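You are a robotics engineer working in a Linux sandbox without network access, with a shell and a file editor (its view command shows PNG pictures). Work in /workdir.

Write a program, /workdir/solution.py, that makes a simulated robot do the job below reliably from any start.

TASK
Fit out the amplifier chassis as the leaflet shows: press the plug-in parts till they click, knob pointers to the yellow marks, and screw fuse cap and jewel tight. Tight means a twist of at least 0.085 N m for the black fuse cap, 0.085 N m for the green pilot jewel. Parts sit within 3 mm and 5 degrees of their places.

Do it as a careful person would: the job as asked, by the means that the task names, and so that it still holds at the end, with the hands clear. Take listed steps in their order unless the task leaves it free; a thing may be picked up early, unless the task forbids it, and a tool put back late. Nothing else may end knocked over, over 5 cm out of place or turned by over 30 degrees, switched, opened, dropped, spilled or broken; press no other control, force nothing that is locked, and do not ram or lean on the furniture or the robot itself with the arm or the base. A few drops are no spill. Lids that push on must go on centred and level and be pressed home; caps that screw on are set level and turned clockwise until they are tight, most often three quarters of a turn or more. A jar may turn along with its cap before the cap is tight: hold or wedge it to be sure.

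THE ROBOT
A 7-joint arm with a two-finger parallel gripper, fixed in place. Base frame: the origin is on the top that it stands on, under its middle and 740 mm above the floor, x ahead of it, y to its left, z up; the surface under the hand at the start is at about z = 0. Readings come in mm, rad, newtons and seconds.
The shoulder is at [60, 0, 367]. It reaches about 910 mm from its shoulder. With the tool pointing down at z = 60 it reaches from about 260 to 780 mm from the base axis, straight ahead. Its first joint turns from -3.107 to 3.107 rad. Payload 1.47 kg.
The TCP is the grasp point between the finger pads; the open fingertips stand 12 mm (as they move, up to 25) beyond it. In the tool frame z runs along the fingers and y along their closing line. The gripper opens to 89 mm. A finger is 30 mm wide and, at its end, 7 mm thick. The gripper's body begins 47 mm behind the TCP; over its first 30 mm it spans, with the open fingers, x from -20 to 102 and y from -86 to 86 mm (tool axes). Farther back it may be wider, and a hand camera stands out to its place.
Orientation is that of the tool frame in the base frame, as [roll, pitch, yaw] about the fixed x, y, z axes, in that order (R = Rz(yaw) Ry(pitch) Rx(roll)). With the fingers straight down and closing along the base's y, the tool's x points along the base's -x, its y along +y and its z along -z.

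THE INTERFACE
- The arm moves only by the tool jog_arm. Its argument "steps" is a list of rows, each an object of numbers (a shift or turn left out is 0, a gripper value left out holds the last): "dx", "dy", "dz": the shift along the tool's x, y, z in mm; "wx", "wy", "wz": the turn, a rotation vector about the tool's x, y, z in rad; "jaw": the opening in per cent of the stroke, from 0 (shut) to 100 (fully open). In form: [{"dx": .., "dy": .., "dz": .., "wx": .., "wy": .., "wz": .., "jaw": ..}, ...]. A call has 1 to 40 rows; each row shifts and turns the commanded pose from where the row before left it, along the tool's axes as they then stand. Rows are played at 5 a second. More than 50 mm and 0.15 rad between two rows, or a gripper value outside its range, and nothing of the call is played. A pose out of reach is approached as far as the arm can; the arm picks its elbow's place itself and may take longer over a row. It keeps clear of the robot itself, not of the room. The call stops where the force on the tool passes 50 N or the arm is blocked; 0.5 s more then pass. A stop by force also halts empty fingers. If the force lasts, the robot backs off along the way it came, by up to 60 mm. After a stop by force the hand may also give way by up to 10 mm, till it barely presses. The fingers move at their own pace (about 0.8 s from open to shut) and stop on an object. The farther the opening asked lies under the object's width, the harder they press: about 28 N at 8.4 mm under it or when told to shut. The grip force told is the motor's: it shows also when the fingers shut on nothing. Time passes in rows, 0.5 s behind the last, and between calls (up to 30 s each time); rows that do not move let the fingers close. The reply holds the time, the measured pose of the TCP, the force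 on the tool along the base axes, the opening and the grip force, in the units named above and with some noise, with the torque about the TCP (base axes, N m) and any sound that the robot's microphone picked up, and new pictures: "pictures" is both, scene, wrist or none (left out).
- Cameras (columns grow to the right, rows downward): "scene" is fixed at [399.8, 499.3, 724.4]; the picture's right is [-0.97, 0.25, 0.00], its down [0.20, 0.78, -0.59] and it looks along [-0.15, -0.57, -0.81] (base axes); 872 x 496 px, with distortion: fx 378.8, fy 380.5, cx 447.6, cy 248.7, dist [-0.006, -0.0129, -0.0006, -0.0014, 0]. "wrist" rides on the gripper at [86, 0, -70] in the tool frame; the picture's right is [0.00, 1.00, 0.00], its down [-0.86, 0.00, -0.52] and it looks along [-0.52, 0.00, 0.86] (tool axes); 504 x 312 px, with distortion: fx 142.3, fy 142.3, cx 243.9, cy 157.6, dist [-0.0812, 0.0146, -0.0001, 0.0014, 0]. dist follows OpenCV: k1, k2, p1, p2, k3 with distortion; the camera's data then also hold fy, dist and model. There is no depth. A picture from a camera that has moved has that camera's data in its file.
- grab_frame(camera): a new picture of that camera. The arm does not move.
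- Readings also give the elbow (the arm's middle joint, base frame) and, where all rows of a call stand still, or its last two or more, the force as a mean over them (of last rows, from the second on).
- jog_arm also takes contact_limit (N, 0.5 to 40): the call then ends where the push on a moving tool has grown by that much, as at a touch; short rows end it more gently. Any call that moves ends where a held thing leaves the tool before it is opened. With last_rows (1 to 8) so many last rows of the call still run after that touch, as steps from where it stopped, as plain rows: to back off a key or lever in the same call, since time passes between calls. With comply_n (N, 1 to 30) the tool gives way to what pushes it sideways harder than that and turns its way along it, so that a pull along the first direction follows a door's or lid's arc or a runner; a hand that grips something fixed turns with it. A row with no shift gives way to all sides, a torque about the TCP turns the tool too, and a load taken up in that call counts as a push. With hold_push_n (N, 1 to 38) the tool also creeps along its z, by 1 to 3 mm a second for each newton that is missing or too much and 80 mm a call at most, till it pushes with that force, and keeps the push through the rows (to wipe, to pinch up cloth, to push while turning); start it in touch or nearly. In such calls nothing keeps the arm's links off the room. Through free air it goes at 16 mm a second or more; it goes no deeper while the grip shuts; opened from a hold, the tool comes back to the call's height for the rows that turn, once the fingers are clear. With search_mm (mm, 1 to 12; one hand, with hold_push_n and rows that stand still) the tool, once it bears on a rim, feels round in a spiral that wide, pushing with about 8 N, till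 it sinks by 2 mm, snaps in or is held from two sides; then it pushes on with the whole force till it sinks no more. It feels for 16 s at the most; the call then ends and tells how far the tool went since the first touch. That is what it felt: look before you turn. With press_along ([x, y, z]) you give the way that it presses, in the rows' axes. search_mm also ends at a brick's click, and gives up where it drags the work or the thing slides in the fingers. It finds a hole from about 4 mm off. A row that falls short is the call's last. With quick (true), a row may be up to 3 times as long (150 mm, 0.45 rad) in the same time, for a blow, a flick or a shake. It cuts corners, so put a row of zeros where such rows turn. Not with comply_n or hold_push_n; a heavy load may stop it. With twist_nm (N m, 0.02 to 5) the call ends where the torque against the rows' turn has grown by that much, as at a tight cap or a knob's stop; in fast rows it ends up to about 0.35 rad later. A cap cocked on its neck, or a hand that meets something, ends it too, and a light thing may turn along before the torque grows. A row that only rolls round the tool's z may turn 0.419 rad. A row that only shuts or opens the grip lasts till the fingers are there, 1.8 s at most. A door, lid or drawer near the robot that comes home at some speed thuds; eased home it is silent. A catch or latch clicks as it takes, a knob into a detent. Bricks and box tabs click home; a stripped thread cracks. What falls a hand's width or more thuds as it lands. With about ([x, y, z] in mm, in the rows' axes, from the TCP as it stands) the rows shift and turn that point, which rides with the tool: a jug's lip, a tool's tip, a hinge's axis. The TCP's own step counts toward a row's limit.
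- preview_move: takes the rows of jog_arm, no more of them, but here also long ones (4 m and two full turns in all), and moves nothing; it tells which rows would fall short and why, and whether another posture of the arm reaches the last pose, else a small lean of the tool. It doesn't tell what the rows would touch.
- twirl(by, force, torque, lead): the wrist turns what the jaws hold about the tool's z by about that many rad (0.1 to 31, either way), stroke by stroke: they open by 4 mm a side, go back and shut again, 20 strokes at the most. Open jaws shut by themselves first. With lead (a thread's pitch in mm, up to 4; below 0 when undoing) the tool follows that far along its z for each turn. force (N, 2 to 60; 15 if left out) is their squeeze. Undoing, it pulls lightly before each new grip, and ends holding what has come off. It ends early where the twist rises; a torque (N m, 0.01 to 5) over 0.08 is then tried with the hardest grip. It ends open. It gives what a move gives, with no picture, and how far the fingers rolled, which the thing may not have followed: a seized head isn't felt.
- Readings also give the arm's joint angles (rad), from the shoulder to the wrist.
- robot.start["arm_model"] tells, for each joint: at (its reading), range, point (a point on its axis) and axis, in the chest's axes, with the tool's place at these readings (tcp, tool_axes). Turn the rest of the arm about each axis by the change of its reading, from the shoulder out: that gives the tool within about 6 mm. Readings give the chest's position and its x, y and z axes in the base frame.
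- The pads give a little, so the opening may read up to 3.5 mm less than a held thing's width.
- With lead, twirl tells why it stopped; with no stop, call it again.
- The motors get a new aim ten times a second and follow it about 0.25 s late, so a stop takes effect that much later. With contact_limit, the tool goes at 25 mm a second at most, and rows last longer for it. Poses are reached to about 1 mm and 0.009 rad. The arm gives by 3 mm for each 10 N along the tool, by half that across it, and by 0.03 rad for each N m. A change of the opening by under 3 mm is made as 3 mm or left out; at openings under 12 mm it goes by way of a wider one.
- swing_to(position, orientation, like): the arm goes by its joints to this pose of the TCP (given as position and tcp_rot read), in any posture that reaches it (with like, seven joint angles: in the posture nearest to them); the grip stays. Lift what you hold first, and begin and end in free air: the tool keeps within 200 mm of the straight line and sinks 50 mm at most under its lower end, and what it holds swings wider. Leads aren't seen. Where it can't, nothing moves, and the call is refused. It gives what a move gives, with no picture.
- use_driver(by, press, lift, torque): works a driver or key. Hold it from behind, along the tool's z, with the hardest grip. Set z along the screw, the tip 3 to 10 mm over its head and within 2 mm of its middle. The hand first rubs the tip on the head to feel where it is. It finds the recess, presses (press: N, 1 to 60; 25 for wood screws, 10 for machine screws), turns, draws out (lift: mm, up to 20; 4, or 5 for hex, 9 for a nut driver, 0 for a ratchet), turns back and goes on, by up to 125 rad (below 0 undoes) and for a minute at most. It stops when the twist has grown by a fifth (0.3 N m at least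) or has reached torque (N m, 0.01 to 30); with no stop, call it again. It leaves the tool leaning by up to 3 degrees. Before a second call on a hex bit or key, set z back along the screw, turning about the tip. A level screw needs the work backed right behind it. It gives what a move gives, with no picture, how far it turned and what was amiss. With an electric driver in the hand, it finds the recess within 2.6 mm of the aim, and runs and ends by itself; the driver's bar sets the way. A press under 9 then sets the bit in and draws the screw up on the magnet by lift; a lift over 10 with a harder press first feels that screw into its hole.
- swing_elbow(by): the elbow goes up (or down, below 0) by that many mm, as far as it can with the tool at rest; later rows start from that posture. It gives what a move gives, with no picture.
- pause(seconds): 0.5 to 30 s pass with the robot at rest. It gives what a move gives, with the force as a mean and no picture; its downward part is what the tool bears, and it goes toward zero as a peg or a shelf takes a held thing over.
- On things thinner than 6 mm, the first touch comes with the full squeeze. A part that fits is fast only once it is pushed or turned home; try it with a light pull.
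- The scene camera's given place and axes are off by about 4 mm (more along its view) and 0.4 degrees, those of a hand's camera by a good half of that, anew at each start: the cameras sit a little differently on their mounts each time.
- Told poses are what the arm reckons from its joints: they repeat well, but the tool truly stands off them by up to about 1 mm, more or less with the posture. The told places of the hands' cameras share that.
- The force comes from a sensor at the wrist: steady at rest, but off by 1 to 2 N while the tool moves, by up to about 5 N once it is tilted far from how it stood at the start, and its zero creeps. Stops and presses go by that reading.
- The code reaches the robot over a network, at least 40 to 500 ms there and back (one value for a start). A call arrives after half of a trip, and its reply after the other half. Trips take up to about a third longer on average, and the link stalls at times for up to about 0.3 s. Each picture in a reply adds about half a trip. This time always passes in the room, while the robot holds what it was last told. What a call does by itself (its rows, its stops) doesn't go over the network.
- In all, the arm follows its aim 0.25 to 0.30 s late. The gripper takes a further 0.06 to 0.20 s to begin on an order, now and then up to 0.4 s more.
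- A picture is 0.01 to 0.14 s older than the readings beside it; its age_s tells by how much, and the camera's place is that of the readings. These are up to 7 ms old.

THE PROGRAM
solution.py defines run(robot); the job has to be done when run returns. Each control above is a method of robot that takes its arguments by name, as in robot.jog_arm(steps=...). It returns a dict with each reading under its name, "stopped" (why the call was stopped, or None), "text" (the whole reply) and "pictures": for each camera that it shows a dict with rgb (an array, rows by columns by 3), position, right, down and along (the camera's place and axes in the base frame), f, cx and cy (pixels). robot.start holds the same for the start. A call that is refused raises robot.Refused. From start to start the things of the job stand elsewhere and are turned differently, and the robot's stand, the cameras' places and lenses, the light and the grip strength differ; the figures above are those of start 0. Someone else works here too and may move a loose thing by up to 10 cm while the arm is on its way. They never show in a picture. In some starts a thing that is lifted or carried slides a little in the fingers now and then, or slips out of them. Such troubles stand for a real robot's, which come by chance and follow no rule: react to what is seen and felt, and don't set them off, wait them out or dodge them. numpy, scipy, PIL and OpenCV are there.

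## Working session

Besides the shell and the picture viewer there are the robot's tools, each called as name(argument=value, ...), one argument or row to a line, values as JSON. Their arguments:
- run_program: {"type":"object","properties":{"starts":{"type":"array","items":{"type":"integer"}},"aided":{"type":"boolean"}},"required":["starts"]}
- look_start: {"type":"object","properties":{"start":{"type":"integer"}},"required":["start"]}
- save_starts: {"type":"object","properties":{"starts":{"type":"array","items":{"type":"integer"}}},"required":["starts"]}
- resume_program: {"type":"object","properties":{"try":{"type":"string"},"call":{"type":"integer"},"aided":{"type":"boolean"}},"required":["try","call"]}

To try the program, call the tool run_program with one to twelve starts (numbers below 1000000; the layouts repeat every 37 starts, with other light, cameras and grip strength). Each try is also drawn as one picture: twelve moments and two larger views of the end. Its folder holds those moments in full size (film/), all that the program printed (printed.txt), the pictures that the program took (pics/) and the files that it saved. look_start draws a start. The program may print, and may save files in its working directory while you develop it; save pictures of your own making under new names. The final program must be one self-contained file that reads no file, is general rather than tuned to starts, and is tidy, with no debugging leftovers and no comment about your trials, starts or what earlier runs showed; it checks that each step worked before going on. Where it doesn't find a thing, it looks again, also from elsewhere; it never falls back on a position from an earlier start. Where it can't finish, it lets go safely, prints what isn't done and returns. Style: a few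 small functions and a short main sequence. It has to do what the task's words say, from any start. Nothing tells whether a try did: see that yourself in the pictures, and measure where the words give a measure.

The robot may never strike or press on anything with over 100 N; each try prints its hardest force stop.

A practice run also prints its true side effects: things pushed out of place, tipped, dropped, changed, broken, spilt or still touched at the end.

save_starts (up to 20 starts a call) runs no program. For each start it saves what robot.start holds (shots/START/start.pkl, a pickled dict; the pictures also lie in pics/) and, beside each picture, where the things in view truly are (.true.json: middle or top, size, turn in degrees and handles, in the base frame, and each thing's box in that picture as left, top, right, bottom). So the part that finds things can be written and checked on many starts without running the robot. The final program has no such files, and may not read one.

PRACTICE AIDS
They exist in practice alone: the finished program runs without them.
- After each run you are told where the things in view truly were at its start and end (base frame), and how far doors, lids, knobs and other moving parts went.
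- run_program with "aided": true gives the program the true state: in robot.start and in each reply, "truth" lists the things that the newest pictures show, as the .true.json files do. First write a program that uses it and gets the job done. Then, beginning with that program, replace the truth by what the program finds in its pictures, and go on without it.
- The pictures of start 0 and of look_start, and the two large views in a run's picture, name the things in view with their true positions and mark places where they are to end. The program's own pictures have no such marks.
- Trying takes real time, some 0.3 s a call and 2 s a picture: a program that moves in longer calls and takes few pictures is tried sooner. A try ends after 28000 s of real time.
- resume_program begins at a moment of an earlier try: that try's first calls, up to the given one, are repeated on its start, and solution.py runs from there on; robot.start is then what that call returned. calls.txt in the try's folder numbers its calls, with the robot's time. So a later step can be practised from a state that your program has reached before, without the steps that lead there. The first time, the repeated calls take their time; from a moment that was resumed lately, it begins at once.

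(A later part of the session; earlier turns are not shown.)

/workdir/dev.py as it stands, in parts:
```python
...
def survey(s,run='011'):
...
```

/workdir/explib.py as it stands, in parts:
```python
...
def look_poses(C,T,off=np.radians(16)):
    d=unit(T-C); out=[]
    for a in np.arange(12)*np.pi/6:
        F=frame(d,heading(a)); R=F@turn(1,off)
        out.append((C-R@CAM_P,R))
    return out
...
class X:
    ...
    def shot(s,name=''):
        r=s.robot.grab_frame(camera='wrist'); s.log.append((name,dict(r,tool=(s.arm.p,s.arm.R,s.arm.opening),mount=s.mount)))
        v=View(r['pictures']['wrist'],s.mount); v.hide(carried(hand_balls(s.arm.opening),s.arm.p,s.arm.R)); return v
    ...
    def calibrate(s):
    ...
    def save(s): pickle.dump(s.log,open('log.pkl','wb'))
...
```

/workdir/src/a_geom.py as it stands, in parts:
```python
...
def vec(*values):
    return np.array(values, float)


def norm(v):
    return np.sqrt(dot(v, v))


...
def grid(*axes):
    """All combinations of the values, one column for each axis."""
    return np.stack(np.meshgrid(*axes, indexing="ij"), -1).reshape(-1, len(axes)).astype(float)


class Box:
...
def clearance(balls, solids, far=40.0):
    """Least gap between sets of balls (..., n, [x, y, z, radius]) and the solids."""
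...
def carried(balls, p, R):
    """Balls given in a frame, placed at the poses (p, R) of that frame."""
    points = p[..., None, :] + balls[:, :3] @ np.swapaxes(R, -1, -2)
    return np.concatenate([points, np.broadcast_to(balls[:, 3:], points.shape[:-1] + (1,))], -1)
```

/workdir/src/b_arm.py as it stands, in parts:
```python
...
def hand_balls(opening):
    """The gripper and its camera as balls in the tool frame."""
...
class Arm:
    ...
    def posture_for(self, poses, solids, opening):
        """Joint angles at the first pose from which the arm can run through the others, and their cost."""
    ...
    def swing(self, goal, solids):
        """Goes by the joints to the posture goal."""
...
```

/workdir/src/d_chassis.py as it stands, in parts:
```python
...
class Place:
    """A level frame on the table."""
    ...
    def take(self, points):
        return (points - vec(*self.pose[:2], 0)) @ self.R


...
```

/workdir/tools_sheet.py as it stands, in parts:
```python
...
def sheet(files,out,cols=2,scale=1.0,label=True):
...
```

```bash
cd /workdir; cat dev.py explib.py spy.py mk.sh exp1.py; cat exp8.py
```

```text
import pickle,sys,json,time,glob
for f in ('a_geom','b_arm','c_view','d_chassis','e_parts','g_plan'): exec(open(f'/workdir/src/{f}.py').read())
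from tools_sheet import sheet
np.set_printoptions(precision=2,suppress=True,linewidth=170)
def truth_of(log):
    th={}
    for n,r in log:
        for t in r.get('truth',[]): th[(t['name'],tuple(t['centre']))]=t
    return list(th.values())
CAM_P=vec(86,0,-70); CAM_R=np.array([[0,1,0],[-.857,0,-.515],[-.515,0,.857]]).T
def wview(pic,opening=88.9,mount=np.zeros(6)):
    v=View(pic,mount); R=v.told_R@CAM_R.T; p=v.told_p-R@CAM_P
    v.hide(carried(hand_balls(opening),p,R)); return v
def crop(v,c,half=30,res=.25,label=None):
    c=np.asarray(c,float); F=frame(c-v.p,np.cross(UP,c-v.p)); g=np.arange(-half,half,res)
    P=c+g[None,:,None]*-F[:,0]+g[:,None,None]*-F[:,1]
    uv=v.project(P).astype(np.float32)
    im=cv2.remap(v.rgb,uv,None,cv2.INTER_CUBIC).clip(0,255).astype(np.uint8)[...,::-1].copy()
    cv2.putText(im,label or f'{norm(c-v.p):.0f} el{np.degrees(np.arcsin(-F[2,2])):.0f}',(2,12),0,.45,(0,255,255)); return im
def ortho(v,c,half=50,res=.4):
    g=np.arange(-half,half,res); P=np.asarray(c,float)+g[None,:,None]*vec(1,0,0)-g[:,None,None]*vec(0,1,0)
    im=cv2.remap(v.rgb,v.project(P).astype(np.float32),None,cv2.INTER_CUBIC).clip(0,255).astype(np.uint8)[...,::-1].copy()
    n=len(g)//2; cv2.drawMarker(im,(n,n),(0,255,255),0,8); return im
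def survey(s,run='011'):
    log=pickle.load(open(f'runs/{run}_start{s}/log.pkl','rb'))
    V=[wview(r['pictures']['wrist']) for n,r in log if n!='start']
    try: pose,mount=pickle.load(open(f'runs/{run}_start{s}/ch.pkl','rb'))
    except FileNotFoundError:
        pose=fit_chassis(V,rough_chassis(V[0])[0],(9,4,2.5),True)[0].pose; mount=V[0].mount; pickle.dump((pose,mount),open(f'runs/{run}_start{s}/ch.pkl','wb'))
    for v in V: v.remount(mount)
    return V,Place(*pose),truth_of(log)

import pickle,time,json
np.set_printoptions(precision=1,suppress=True,linewidth=170)
CAM_P=vec(86,0,-70); CAM_R=np.array([[0,1,0],[-.857,0,-.515],[-.515,0,.857]]).T
def look_poses(C,T,off=np.radians(16)):
    d=unit(T-C); out=[]
    for a in np.arange(12)*np.pi/6:
        F=frame(d,heading(a)); R=F@turn(1,off)
        out.append((C-R@CAM_P,R))
    return out
def down(yaw): return frame(-UP,heading(yaw))
class X:
    def __init__(s,robot):
        s.robot=robot; s.arm=Arm(robot); s.mount=np.zeros(6); s.log=[]; s.solids=[]; s.ch=None
    def shot(s,name=''):
        r=s.robot.grab_frame(camera='wrist'); s.log.append((name,dict(r,tool=(s.arm.p,s.arm.R,s.arm.opening),mount=s.mount)))
        v=View(r['pictures']['wrist'],s.mount); v.hide(carried(hand_balls(s.arm.opening),s.arm.p,s.arm.R)); return v
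    def look(s,C,T,name='',pick=None):
        c=[]; arm=s.arm
        for p,R in look_poses(C,T):
            if pick is not None and (R[:,0]@pick)<.75: continue
            if clearance(carried(hand_balls(arm.opening),p,R),s.solids)<5: continue
            q,cost=arm.posture_for([(p,R)],s.solids,arm.opening)
            if q is not None: c.append((cost,len(c),q))
        for cost,_,q in sorted(c)[:3]:
            try: arm.swing(q,s.solids)
            except Trouble as e: continue
            return s.shot(name)
        print(name,'no view',len(c))
    def calibrate(s):
        s.solids=[Box((330,100,50),(200,500,55))]
        V=[s.look(vec(330,80,430),vec(335,80,0),'top')]
        ch,_=rough_chassis(V[0]); W=ch.at
        s.solids=[Box(W(0,0,55),(560,250,55),ch.R),Box(W(0,330,140),(240,160,140),ch.R)]
        for k,(x,y,d) in enumerate(((-110,0,(0,1,0)),(-70,0,(0,-1,0)),(40,0,(1,0,0)),(90,0,(0,1,0)))):
            V.append(s.look(W(x,y,235),W(x*.9,y,50),f'chassis{k}',ch.R@vec(*d)))
        V=[v for v in V if v]
        s.ch,n=fit_chassis(V,ch,(9,4,2.5),True); s.mount=V[0].mount
        print('chassis',s.ch.pose.round(4).tolist(),n,s.mount.round(4).tolist())
    def setup(s,pose,mount):
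        s.ch=Place(*pose); s.mount=vec(*mount); W=s.ch.at
        s.solids=[Box(W(0,0,70),(560,250,75),s.ch.R),Box(W(0,330,140),(240,160,140),s.ch.R)]
    def over(s,p,yaws,h=None,lift=None):
        """swing to above p with the tool down, in a posture that can reach p"""
        c=[]
        for y in yaws:
            R=down(y); top=vec(p[0],p[1],h or 190)
            q,cost=s.arm.posture_for([(top,R),((top+p)/2,R),(p,R)],[],s.arm.opening)
            if q is not None: c.append((cost,len(c),q))
        for cost,_,q in sorted(c):
            try: s.arm.swing(q,s.solids); break
            except Trouble as e: print(e)
        else: raise Trouble('no way over')
        y=np.arctan2(s.arm.R[1,0],s.arm.R[0,0]); s.R=down(min(yaws,key=lambda a:abs(wrap(a-y)))); return s.R
    def say(s,tag):
        r=s.arm.reply; l=s.ch.take(s.arm.p)
        print(tag,l,'F',s.arm.force,'T',np.round(r['ft_torque'],2).tolist(),'op',r['opening'],r['grasp_force'],r['stopped'] or '',{k:v for k,v in r.items() if k not in KNOWN and 'joints' not in k and k not in('mean force','stops so far')} or '')
    def save(s): pickle.dump(s.log,open('log.pkl','wb'))
KNOWN={'stopped','text','clock','position','tcp_rot','contact_force','ft_torque','opening','grasp_force','joint angles','elbow','chest position','chest axes','truth','pictures'}
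def pick(x,xy,top,width,depth,yaws,squeeze=12,gap=14):
    arm=x.arm; arm.jaws(width+gap); p=vec(*xy,top-depth+fingertip(width))
    R=x.over(p,yaws); arm.line(vec(*xy,top+40),R,rest=1); arm.line(p,R,step=8,contact_limit=8)
    if arm.reply['stopped']: x.say('pick stopped')
    arm.jaws(max(width-squeeze,0)); x.say('grip'); x.shot('grip')
    arm.line(arm.p+UP*20,R,step=4); x.say('lift'); arm.line(vec(*xy,230),R,step=40)
    return p[2]
def push(x,xy,z0,z1,yaws,step=1.0,fmax=42):
    arm=x.arm; p=x.ch.at(*xy,z1); R=x.over(p,yaws,h=230)
    arm.line(x.ch.at(*xy,z0+25),R,rest=2); v=x.shot('over'); pl,n=fit_chassis([v],x.ch); print('refit',n,pl.at(*xy,0)-x.ch.at(*xy,0))
    arm.line(pl.at(*xy,z0),R,step=10,rest=1); out=[]; p=pl.at(*xy,z0); z=z0
    while z>z1:
        z-=step; arm.line(vec(*p[:2],min(z,arm.p[2]-step)),R,rest=2); r=arm.reply
        ex={k:v for k,v in r.items() if k not in KNOWN and k!='mean force' and 'joints' not in k}
        out.append(f"{arm.p[2]:.1f}:{arm.force[2]:.0f}"+(f"({np.hypot(*arm.force[:2]):.0f})" if np.hypot(*arm.force[:2])>1 else '')+(str(ex) if ex else ''))
        if arm.force[2]>fmax or r['stopped']: break
    print(' '.join(out)); x.say('end'); x.shot('pushed')
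def leave(x,width):
    arm=x.arm; arm.line(arm.p+UP*max(arm.force[2],0)*.3,x.R); arm.jaws(width+12); arm.line(vec(*arm.p[:2],230),x.R,step=30,rest=1); x.shot('left')

def above(x,xy,z0,yaws):
    arm=x.arm; R=x.over(x.ch.at(*xy,z0-15),yaws,h=230)
    arm.line(x.ch.at(*xy,z0+25),R,rest=2); v=x.shot('over'); pl,n=fit_chassis([v],x.ch)
    arm.line(pl.at(*xy,z0),R,step=10,rest=1); arm.line(pl.at(*xy,z0),R,rest=1)
def hold(x,n,rows=8,**k):
    x.arm.jog([{}]*rows,hold_push_n=n,**k); x.say(f'hold{n}')
def ease(x):
    x.arm.jog([{'dz':-max(x.arm.force[2],0)*.3}])
def top_press(x,top,forces=(10,20,30,38)):
    arm=x.arm; arm.line(vec(*arm.p[:2],top+25+15),x.R); arm.jaws(0); arm.line(vec(*arm.p[:2],top+25-8),x.R,step=2,contact_limit=3); x.say('touch top')
    for n in forces: hold(x,n)
    arm.jog([{'dz':-10}]*3); arm.line(vec(*arm.p[:2],230),x.R)

import pickle as _pickle, time as _time
class _Spy:
    def __init__(s,robot): s._r=robot; s.start=robot.start; s.Refused=robot.Refused; s._log=[('start',{},robot.start)]
    def __getattr__(s,name):
        def call(**a):
            try: r=getattr(s._r,name)(**a)
            except s.Refused as e: s._log.append((name,a,{'refused':str(e)})); raise
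            s._log.append((name,a,r)); return r
        return call
_run=run
def run(robot):
    global SPY
    SPY=spy=_Spy(robot)
    try: _run(spy)
    finally: _pickle.dump(spy._log,open('spy.pkl','wb'))
#!/bin/bash
cd /workdir; cat src/a_geom.py src/b_arm.py src/c_view.py src/d_chassis.py src/e_parts.py src/g_plan.py explib.py $1 spy.py > solution.py; python3 -m py_compile solution.py
import pickle,time,json
CAM_P=vec(86,0,-70)
def look_poses(C,T,off=np.radians(16)):
    d=unit(T-C); out=[]
    for a in np.arange(12)*np.pi/6:
        F=frame(d,heading(a)); R=F@turn(1,off)
        out.append((C-R@CAM_P,R))
    return out
def run(robot):
    arm=Arm(robot); log=[('start',robot.start)]
    ch=[t for t in robot.start['truth'] if t['name']=='amplifier chassis'][0]
    o=vec(*ch['centre'])*(1,1,0); Rc=turn(2,np.radians(ch['yaw']))
    W=lambda x,y,z:o+Rc@vec(x,y,z)
    solids=[Box(W(0,0,55),(560,250,55),Rc),Box(W(0,330,140),(240,160,140),Rc)]
    def look(C,T,name,pick=None):
        c=[]
        for p,R in look_poses(C,T):
            if pick is not None and (R[:,0]@pick)<.75: continue
            if clearance(carried(hand_balls(89),p,R),solids)<5: continue
            q,cost=arm.posture_for([(p,R)],solids,89)
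            if q is not None: c.append((cost,len(c),q))
        for cost,_,q in sorted(c)[:3]:
            try:
                t=time.process_time(); arm.swing(q,solids)
            except Trouble as e: print(name,e); continue
            log.append((name,robot.grab_frame(camera='wrist'))); return
        print(name,'no view',len(c))
    look(W(0,-20,420),W(0,0,50),'top',None)
    for s in (-1,1):
        for k,(x,y) in enumerate(((260,-70),(420,-70),(410,120),(260,120))):
            look(W(s*x,y,270),W(s*(340+(x-340)*.7),20+(y-20)*.7,20),f'side{s}_{k}')
        if s<0:
            for k,(x,y,d) in enumerate(((-110,0,(0,1,0)),(-70,0,(0,-1,0)),(40,0,(1,0,0)),(90,0,(0,1,0)))):
                look(W(x,y,235),W(x*.9,y,50),f'chassis{k}',Rc@vec(*d))
    pickle.dump(log,open('log.pkl','wb'))
def upright(x,part,spot,solids):
    arm=x.arm; k=part.kind; op=k.width+12; t0=time.process_time()
    gp,gR,gc=grips(k,np.radians([30,37,45,53,60]))
    own=Part(k,UP*k.length/2).solids(); g0=np.minimum(hand_gap(gp,gR,op,[TABLE]),hand_gap(gp,gR,op,own)+0)
    ok=g0>2; gp,gR,gc,g0=gp[ok],gR[ok],gc[ok],g0[ok]
    F=frame(part.axis,UP); p=part.at(0)+gp@F.T; R=F@gR
    gap=np.minimum(hand_gap(p,R,op,solids+[TABLE]),g0); cost=gc+np.maximum(5-gap,0)*.5+100*(gap<2)
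    print('cands',len(gp),(gap>2).sum(),round(time.process_time()-t0,2))
    for i in np.argsort(cost)[:40]:
        if cost[i]>50: raise Trouble('no plan')
        back=p[i]-25*R[i][:,2]; q,c=arm.posture_for([over(back,R[i],op),(back,R[i]),(p[i],R[i])],solids,op)
        best=[]
        if q is None: continue
        for a in np.arange(12)*np.pi/6:
            p2,R2=spot+turn(2,a)@gp[i],turn(2,a)@gR[i]
            if hand_gap(p2[None],R2[None],op,solids)[0]<8: continue
            q2,c2=arm.posture_for([over(p2+UP*30,R2,op),(p2,R2),(p2-25*R2[:,2],R2)],solids,op)
            if q2 is not None: best.append((c2,a,q2,p2,R2))
        if best: break
    else: raise Trouble('no plan')
    c2,a,q2,p2,R2=min(best,key=lambda b:b[0])
    print(k.name,'lean',np.degrees(np.arccos(-gR[i][2,2])).round(),'tip',gp[i]+gR[i][:,2]*24.7,'cost',gc[i].round(2),'gap',gap[i].round(1),'cam up',R[i][2,0]>0)
    arm.jaws(op); arm.swing(q,x.solids); arm.line(back,R[i],rest=1); x.shot('pre'); arm.line(p[i],R[i],step=5,contact_limit=5); x.say('at')
    arm.jaws(max(k.width-12,0)); x.say('grip'); x.shot('grip'); arm.line(p[i]+UP*15,R[i],step=5); arm.line(*over(p[i]+UP*30,R[i],op)); x.shot('up')
    arm.swing(q2,x.solids); arm.line(p2+UP*12,R2,rest=1); arm.line(p2-UP*8,R2,step=1.5,contact_limit=2); print('touch dz',arm.p-p2,arm.force); x.shot('set')
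    arm.jaws(op); x.shot('open'); arm.line(p2-25*R2[:,2],R2,step=6); arm.line(*over(p2-25*R2[:,2],R2,op)); x.shot('left')

def lay(x,part,spot,head):
    arm=x.arm; k=part.kind; op=k.width+12; a=np.arctan2(part.axis[1],part.axis[0])
    arm.jaws(op); p=vec(*part.middle[:2],part.middle[2]-k.radius+3+24.7); R=x.over(p,[a,a+np.pi]); arm.line(p+UP*30,R); arm.line(p,R,step=5,contact_limit=5)
    arm.jaws(k.width-12); x.say('grip'); arm.line(p+UP*150,R); off=np.arctan2(R[1,0],R[0,0])-a
    p2=vec(*spot[:2],3+24.7); R=x.over(p2,[head+off]); arm.line(p2+UP*12,R,rest=1); arm.line(p2-UP*8,R,step=1.5,contact_limit=2); arm.jaws(op); arm.line(p2+UP*150,R)
    return Part(k,vec(*spot[:2],k.radius),heading(head))
def run(robot):
    x=X(robot); arm=x.arm; x.setup([311.1049, 176.1433, 4.7615],[0.1516, 0.9133, -0.0113, -0.0028, -0.0, -0.0034]); W=x.ch.at
    x.solids[0]=Box(W(0,0,60),(560,250,65),x.ch.R)
    cy=[x.ch.pose[2],x.ch.pose[2]+np.pi]
    def hard(p):
        arm.jaws(0); R=x.over(p,cy); arm.line(p+UP*8,R); arm.line(p-UP*8,R,step=1,contact_limit=2); z=arm.p[2]; out=[]
        for k in range(20):
            arm.jog([{'dz':1},{}]); out.append(arm.reply.get('heard',''))
            if arm.force[2]>44 or arm.reply['stopped']: break
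        print('top',round(z-24.8,1),'under load',round(arm.p[2]-24.8,1),arm.force,''.join(out)); arm.jog([{'dz':-10}]*3); arm.line(p+UP*110,R)
    hard(W(85,-70,77.5+24.8)); hard(W(22,-4,114+24.8)); hard(W(-100,-2,117+24.8)); hard(W(152,-70,84+24.8))
    arm.jaws(8); p=W(-45,-69.8,55+24.8); R=x.over(p,cy); arm.line(p+UP*25,R,rest=1); arm.line(p+UP*25,R); arm.line(p-UP*8,R,step=1,contact_limit=2); print('nut',arm.p[2]-24.8); arm.line(p+UP*130,R)
    arm.jaws(34); p=W(-100,-69.6,75-11+24.7); R=x.over(p,cy); arm.line(p,R); arm.jaws(10); arm.line(p,turn(2,np.radians(-29))@R,rest=1); arm.jaws(34); arm.line(p+UP*110)
    hard(W(-100,-69.6,75+24.8))
    solids=[Box(W(0,0,52),(190,100,52),x.ch.R),Box((290,490,9),(125,80,9)),Box((290,-130,9),(125,80,9)),Box((600,180,130),(110,215,135)),Box((590,-200,50),(120,110,50))]
    solids+=Part(CAPACITOR,vec(240,-281,31)).solids()+Part(OUTPUT_VALVE,vec(382,-73,53)).solids()+Part(OUTPUT_VALVE,vec(382,-130,53)).solids()+Part(CAN,vec(382,433,50)).solids()+Part(LINK_PLUG,vec(257,-73,24)).solids()
    pre=lay(x,Part(PREAMP_VALVE,vec(449,465,10.5),heading(np.radians(32))),vec(200,680,0),np.pi)
    cap=lay(x,Part(FUSE_CAP,vec(274.5,-143,28.3),heading(np.radians(57))),vec(250,-400,0),np.pi)
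    for part,spot in ((pre,vec(30,540,0)),(cap,vec(330,-390,0)),(Part(CAN,vec(476,641,14.4),heading(np.radians(-64))),vec(40,420,0))):
        try: upright(x,part,spot,solids); x.look(spot+vec(40,0,140),spot+UP*20,'check')
        except Trouble as e: print(part.kind.name,e)
    x.save()
```

View /workdir/start0/pics/000_scene.png

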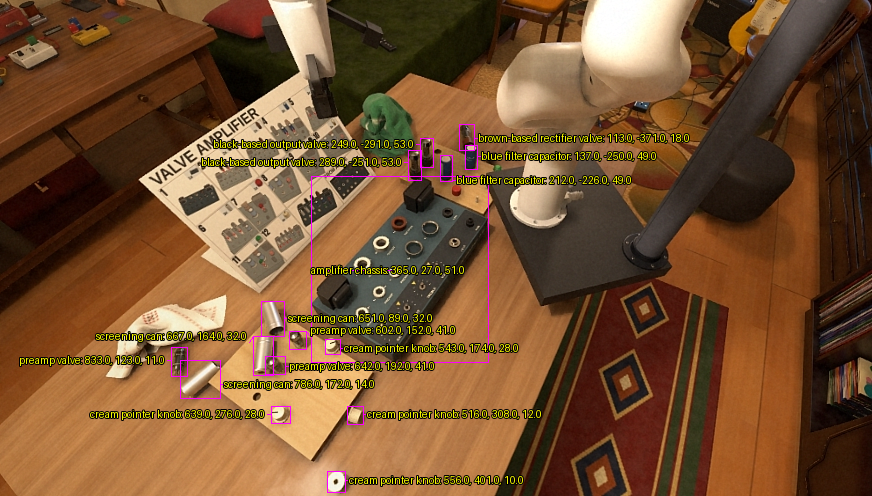

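```bash
cd /workdir; ls v | head -80; ls runs; ls shots | head -50; cat tools_sheet.py; ls runs/011_start0 runs/011_start0/pics | head -40
```

```text
a.png
b.png
002_start1
004_start6
005_start6
006_start6
007_start6
008_start6
009_start6
010_start0
010_start35
011_start0
011_start1
011_start10
011_start11
011_start2
011_start3
011_start4
011_start5
011_start6
011_start7
011_start8
011_start9
012_start6
013_start6
014_start6
015_start5
015_start6
015_start7
016_start6
017_start6
018_start6
019_start6
020_start6
021_start6
0
1
10
11
12
13
14
15
16
17
18
19
2
20
21
22
23
24
25
26
27
28
29
3
30
31
32
33
34
35
36
4
5
6
7
8
9
import sys,cv2,numpy as np
def sheet(files,out,cols=2,scale=1.0,label=True):
    ims=[cv2.imread(f) if isinstance(f,str) else f for f in files]
    ims=[cv2.resize(i,None,fx=scale,fy=scale,interpolation=cv2.INTER_CUBIC if scale>1 else cv2.INTER_AREA) for i in ims]
    h=max(i.shape[0] for i in ims);w=max(i.shape[1] for i in ims)
    rows=(len(ims)+cols-1)//cols
    S=np.zeros((rows*h,cols*w,3),np.uint8)
    for k,i in enumerate(ims):
        r,c=divmod(k,cols);S[r*h:r*h+i.shape[0],c*w:c*w+i.shape[1]]=i
        if label and isinstance(files[k],str): cv2.putText(S,files[k][-32:],(c*w+3,r*h+14),0,0.45,(0,255,255),1)
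    cv2.imwrite(out,S)
if __name__=='__main__':
    sheet(sys.argv[4:],sys.argv[1],int(sys.argv[2]),float(sys.argv[3]))
runs/011_start0:
calls.txt
ch.pkl
film
film.png
log.pkl
pics
printed.txt
solution.py

runs/011_start0/pics:
000_scene.json
000_scene.png
000_wrist.json
000_wrist.png
002_wrist.json
002_wrist.png
004_wrist.json
004_wrist.png
007_wrist.json
007_wrist.png
009_wrist.json
009_wrist.png
012_wrist.json
012_wrist.png
014_wrist.json
014_wrist.png
018_wrist.json
018_wrist.png
024_wrist.json
024_wrist.png
028_wrist.json
028_wrist.png
030_wrist.json
030_wrist.png
033_wrist.json
033_wrist.png
035_wrist.json
035_wrist.png
038_wrist.json
```

```bash
cd /workdir; cat > t1.py <<'E'
from dev import *
V,ch,T=survey(0)
sheet([v.rgb.astype(np.uint8)[...,::-1].copy() for v in V[:5]+V[-4:]],'v/a.png',3,1.25)
for t in T: print(t['name'],ch.take(vec(*t['centre'])),{k:v for k,v in t.items() if k not in('name','centre','box')})
E
python3 t1.py
```

```text
amplifier chassis [ 0.47  1.26 51.  ] {'size': [380.0, 200.0, 102.0], 'yaw': -136.0, 'tilt': 0, 'foot_top_z': [0.0, 102.0]}
blue filter capacitor [286.69  75.4   49.  ] {'size': [30.0, 30.0, 62.0], 'yaw': -74.0, 'tilt': 0, 'foot_top_z': [18.0, 80.0]}
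blue filter capacitor [357.12  40.18  49.  ] {'size': [30.0, 30.0, 62.0], 'yaw': 139.0, 'tilt': 0, 'foot_top_z': [18.0, 80.0]}
black-based output valve [249.06 147.08  53.  ] {'size': [32.0, 32.0, 93.0], 'yaw': -135.0, 'tilt': 0, 'foot_top_z': [6.0, 99.0]}
black-based output valve [305.62 147.76  53.  ] {'size': [32.0, 32.0, 93.0], 'yaw': -135.0, 'tilt': 0, 'foot_top_z': [6.0, 99.0]}
brown-based rectifier valve [458.82 109.99  18.  ] {'size': [38.0, 38.0, 99.0], 'yaw': 167.0, 'tilt': 86, 'foot_top_z': [-11.0, 47.0]}
preamp valve [-401.46  259.5    11.  ] {'size': [21.0, 21.0, 59.0], 'yaw': -180.0, 'tilt': 90, 'foot_top_z': [-4.0, 25.0]}
screening can [-402.06  191.61   14.  ] {'size': [29.0, 29.0, 64.0], 'yaw': -55.0, 'tilt': 90, 'foot_top_z': [-6.0, 35.0]}
preamp valve [-313.    76.7   41. ] {'size': [21.0, 21.0, 59.0], 'yaw': -135.0, 'tilt': 0, 'foot_top_z': [11.0, 70.0]}
screening can [-311.32  114.2    32.  ] {'size': [29.0, 29.0, 64.0], 'yaw': 175.0, 'tilt': 90, 'foot_top_z': [13.0, 52.0]}
preamp valve [-256.43   77.38   41.  ] {'size': [21.0, 21.0, 59.0], 'yaw': -135.0, 'tilt': 0, 'foot_top_z': [11.0, 70.0]}
screening can [-247.48  156.69   32.  ] {'size': [29.0, 29.0, 64.0], 'yaw': -162.0, 'tilt': 91, 'foot_top_z': [14.0, 50.0]}
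cream pointer knob [-369.53   14.5    28.  ] {'size': [28.0, 28.0, 19.0], 'yaw': -100.0, 'tilt': 0, 'foot_top_z': [18.0, 37.0]}
cream pointer knob [-229.58   20.42   28.  ] {'size': [28.0, 28.0, 19.0], 'yaw': 95.0, 'tilt': 0, 'foot_top_z': [18.0, 37.0]}
cream pointer knob [-397.46 -132.92   10.  ] {'size': [28.0, 28.0, 19.0], 'yaw': -133.0, 'tilt': 180, 'foot_top_z': [0.0, 19.0]}
cream pointer knob [-303.87  -94.32   12.  ] {'size': [28.0, 28.0, 19.0], 'yaw': 41.0, 'tilt': 99, 'foot_top_z': [-8.0, 31.0]}
white cartridge fuse [251.28 -38.17  21.  ] {'size': [6.0, 6.0, 32.0], 'yaw': -135.0, 'tilt': 0, 'foot_top_z': [5.0, 37.0]}
```

View /workdir/v/a.png

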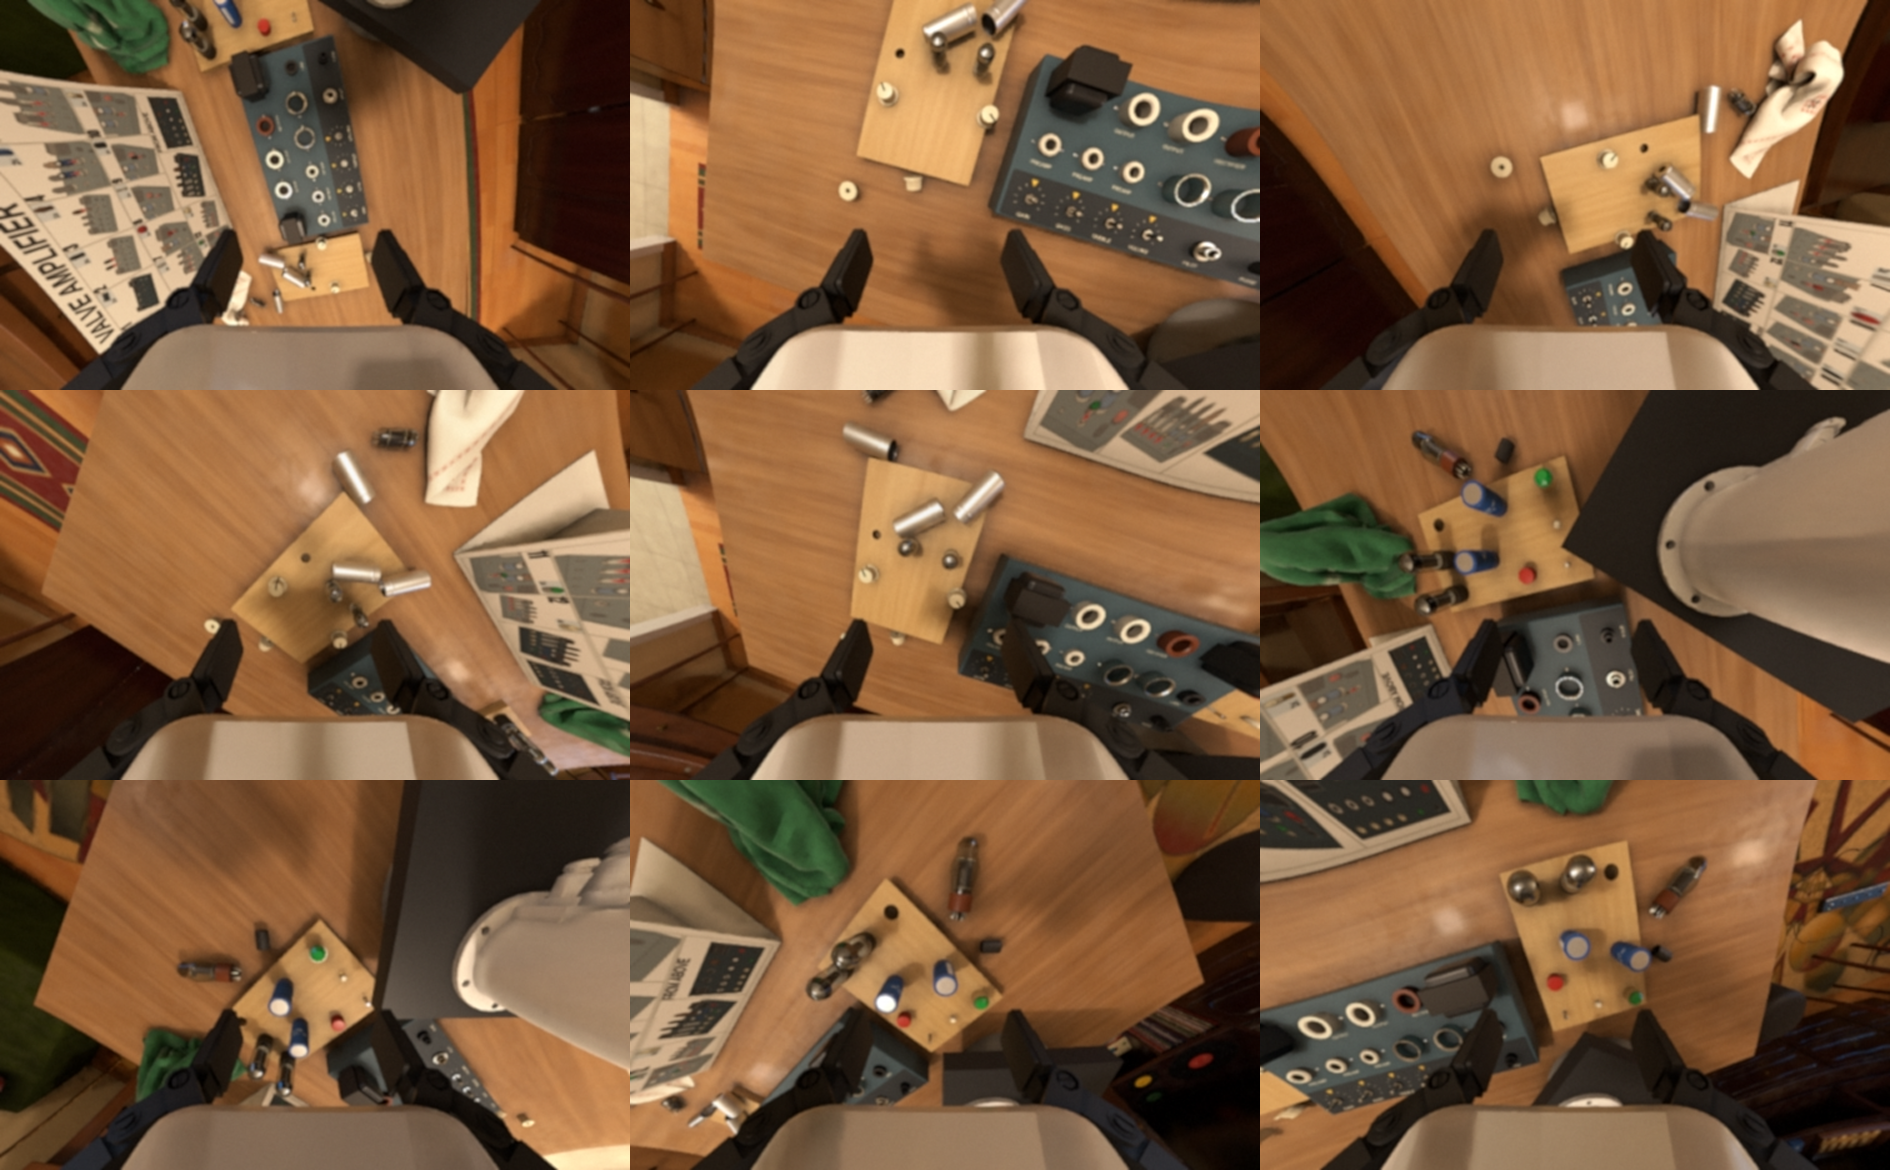

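```bash
cd /workdir; cat > t1.py <<'E'
from dev import *
import collections
img=np.full((900,1500,3),255,np.uint8); cnt=collections.Counter()
col={'black':(0,0,0),'brown':(0,60,140),'blue ':(255,0,0),'pream':(150,0,150),'scree':(150,150,150),'cream':(0,190,220)}
for s in range(37):
    T={}
    for f in glob.glob(f'shots/{s}/pics/*.true.json'):
        d=json.load(open(f)); d=d if isinstance(d,list) else d.get('things',d)
        for t in d: T[(t['name'],tuple(t['centre']))]=t
    T=list(T.values()); c=[t for t in T if 'chassis' in t['name']][0]; ch=Place(*c['centre'][:2],np.radians(c['yaw']))
    b=ch.take(vec(60,0,0)); cv2.drawMarker(img,(int(750+b[0]),int(400-b[1])),(0,0,255),0,10)
    for t in T:
        if t is c: continue
        l=ch.take(vec(*t['centre'])); cnt[(t['name'],round(t['tilt']/10)*10)]+=1
        cv2.circle(img,(int(750+l[0]),int(400-l[1])),4,col.get(t['name'][:5],(0,200,0)),-1 if t['tilt']>10 else 1)
cv2.rectangle(img,(560,300),(940,500),(0,0,0))
for x in range(-700,701,100): cv2.putText(img,str(x),(735+x,890),0,.4,(0,0,0))
for y in range(-400,401,100): cv2.putText(img,str(y),(5,400-y),0,.4,(0,0,0))
cv2.imwrite('v/a.png',img)
for k in sorted(cnt): print(k,cnt[k])
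E
python3 t1.py
```

```text
('black-based output valve', 0) 69
('black-based output valve', 90) 5
('blue filter capacitor', 0) 70
('blue filter capacitor', 20) 1
('blue filter capacitor', 30) 2
('blue filter capacitor', 90) 1
('brown-based rectifier valve', 0) 6
('brown-based rectifier valve', 90) 31
('cream pointer knob', 0) 111
('cream pointer knob', 100) 8
('cream pointer knob', 180) 6
('preamp valve', 0) 63
('preamp valve', 30) 1
('preamp valve', 90) 46
('screening can', 0) 38
('screening can', 90) 70
('screening can', 110) 2
('screening can', 120) 1
('white cartridge fuse', 0) 24
```

View /workdir/v/a.png

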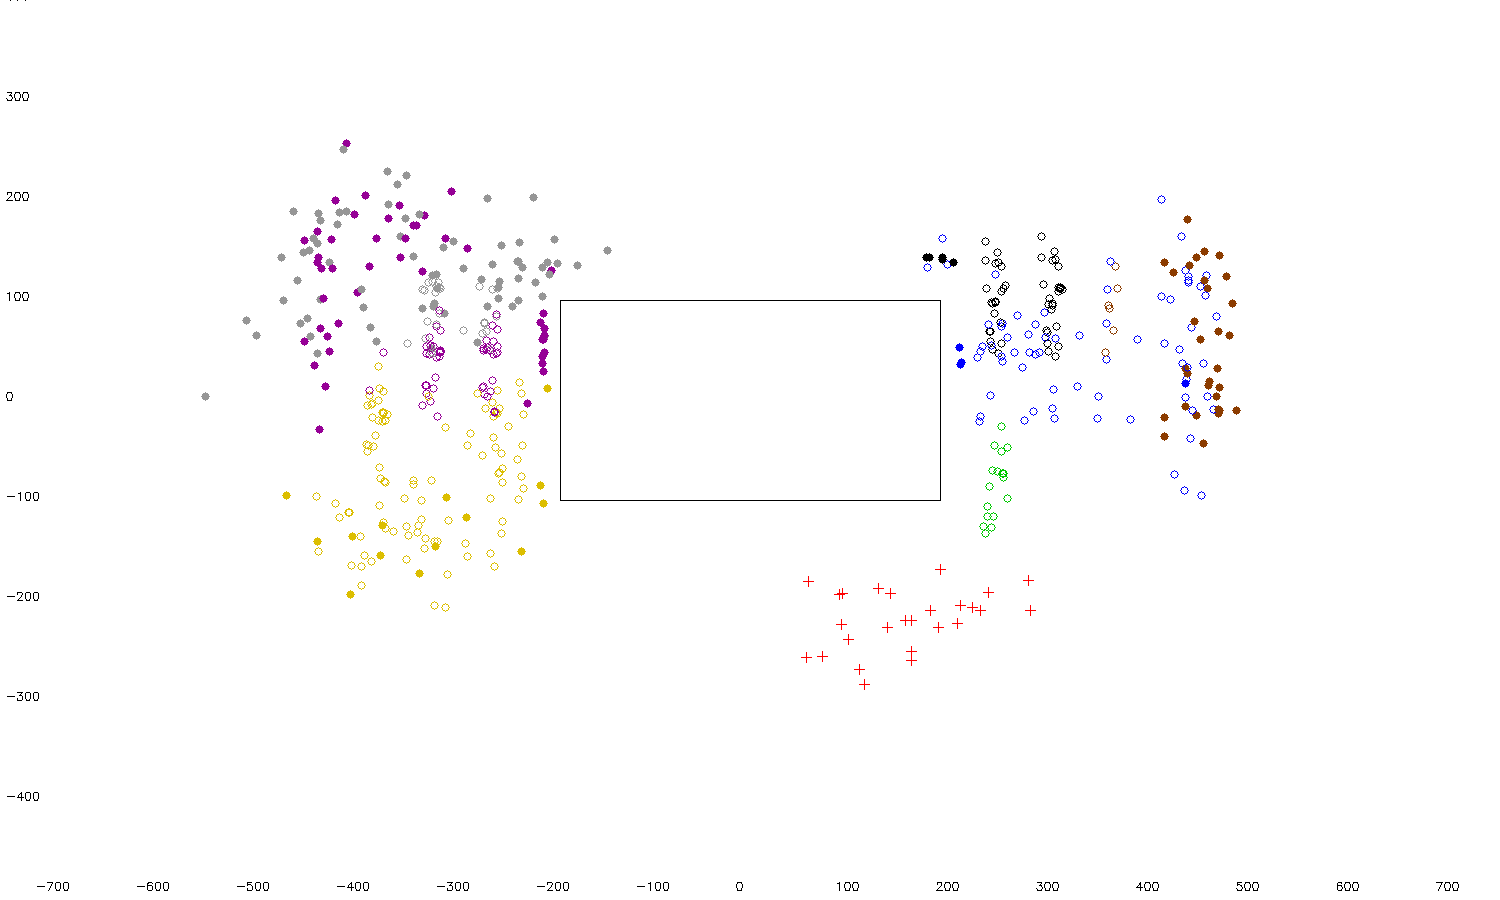

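```bash
cd /workdir; cat > exp10.py <<'E'
def run(robot):
    x=X(robot); arm=x.arm; x.log.append(('start',robot.start)); x.calibrate(); W=x.ch.at; Rc=x.ch.R
    x.solids=[Box(W(0,0,55),(600,280,55),Rc),Box(W(0,330,140),(240,150,140),Rc)]
    miss=0; t0=time.process_time()
    def look(C,T,name):
        offs=grid([0,-70,70,-140,140],[0,-70,70,-140,140],[0]); offs=offs[np.argsort(norm(offs),kind='stable')]
        for o in offs[:21]:
            if x.look2(C+o,T,name): return norm(o)
        return -1
    def look2(C,T,name):
        c=[]
        for p,R in look_poses(C,T):
            if clearance(carried(hand_balls(arm.opening),p,R),x.solids)<5: continue
            q,cost=arm.posture_for([(p,R)],x.solids,arm.opening)
            if q is not None: c.append((cost,len(c),q))
        for cost,_,q in sorted(c)[:3]:
            try: arm.swing(q,x.solids)
            except Trouble as e: print(name,str(e)[:60]); continue
            return x.shot(name)
    x.look2=look2; out=[]
    for s in (1,-1):
        for k,(a,b) in enumerate(((90,130),(220,140),(350,160),(470,140),(470,10),(470,-120),(350,-130),(345,10),(215,10),(220,-130))):
            out.append(int(look(W(s*a,b,230),W(s*(340+(a-340)*.85),20+(b-20)*.85+(30 if k==0 else 0),0),f'side{s}_{k}')))
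    print(out,round(time.process_time()-t0))
    x.save()
E
./mk.sh exp10.py
```

```text
(no output)
```

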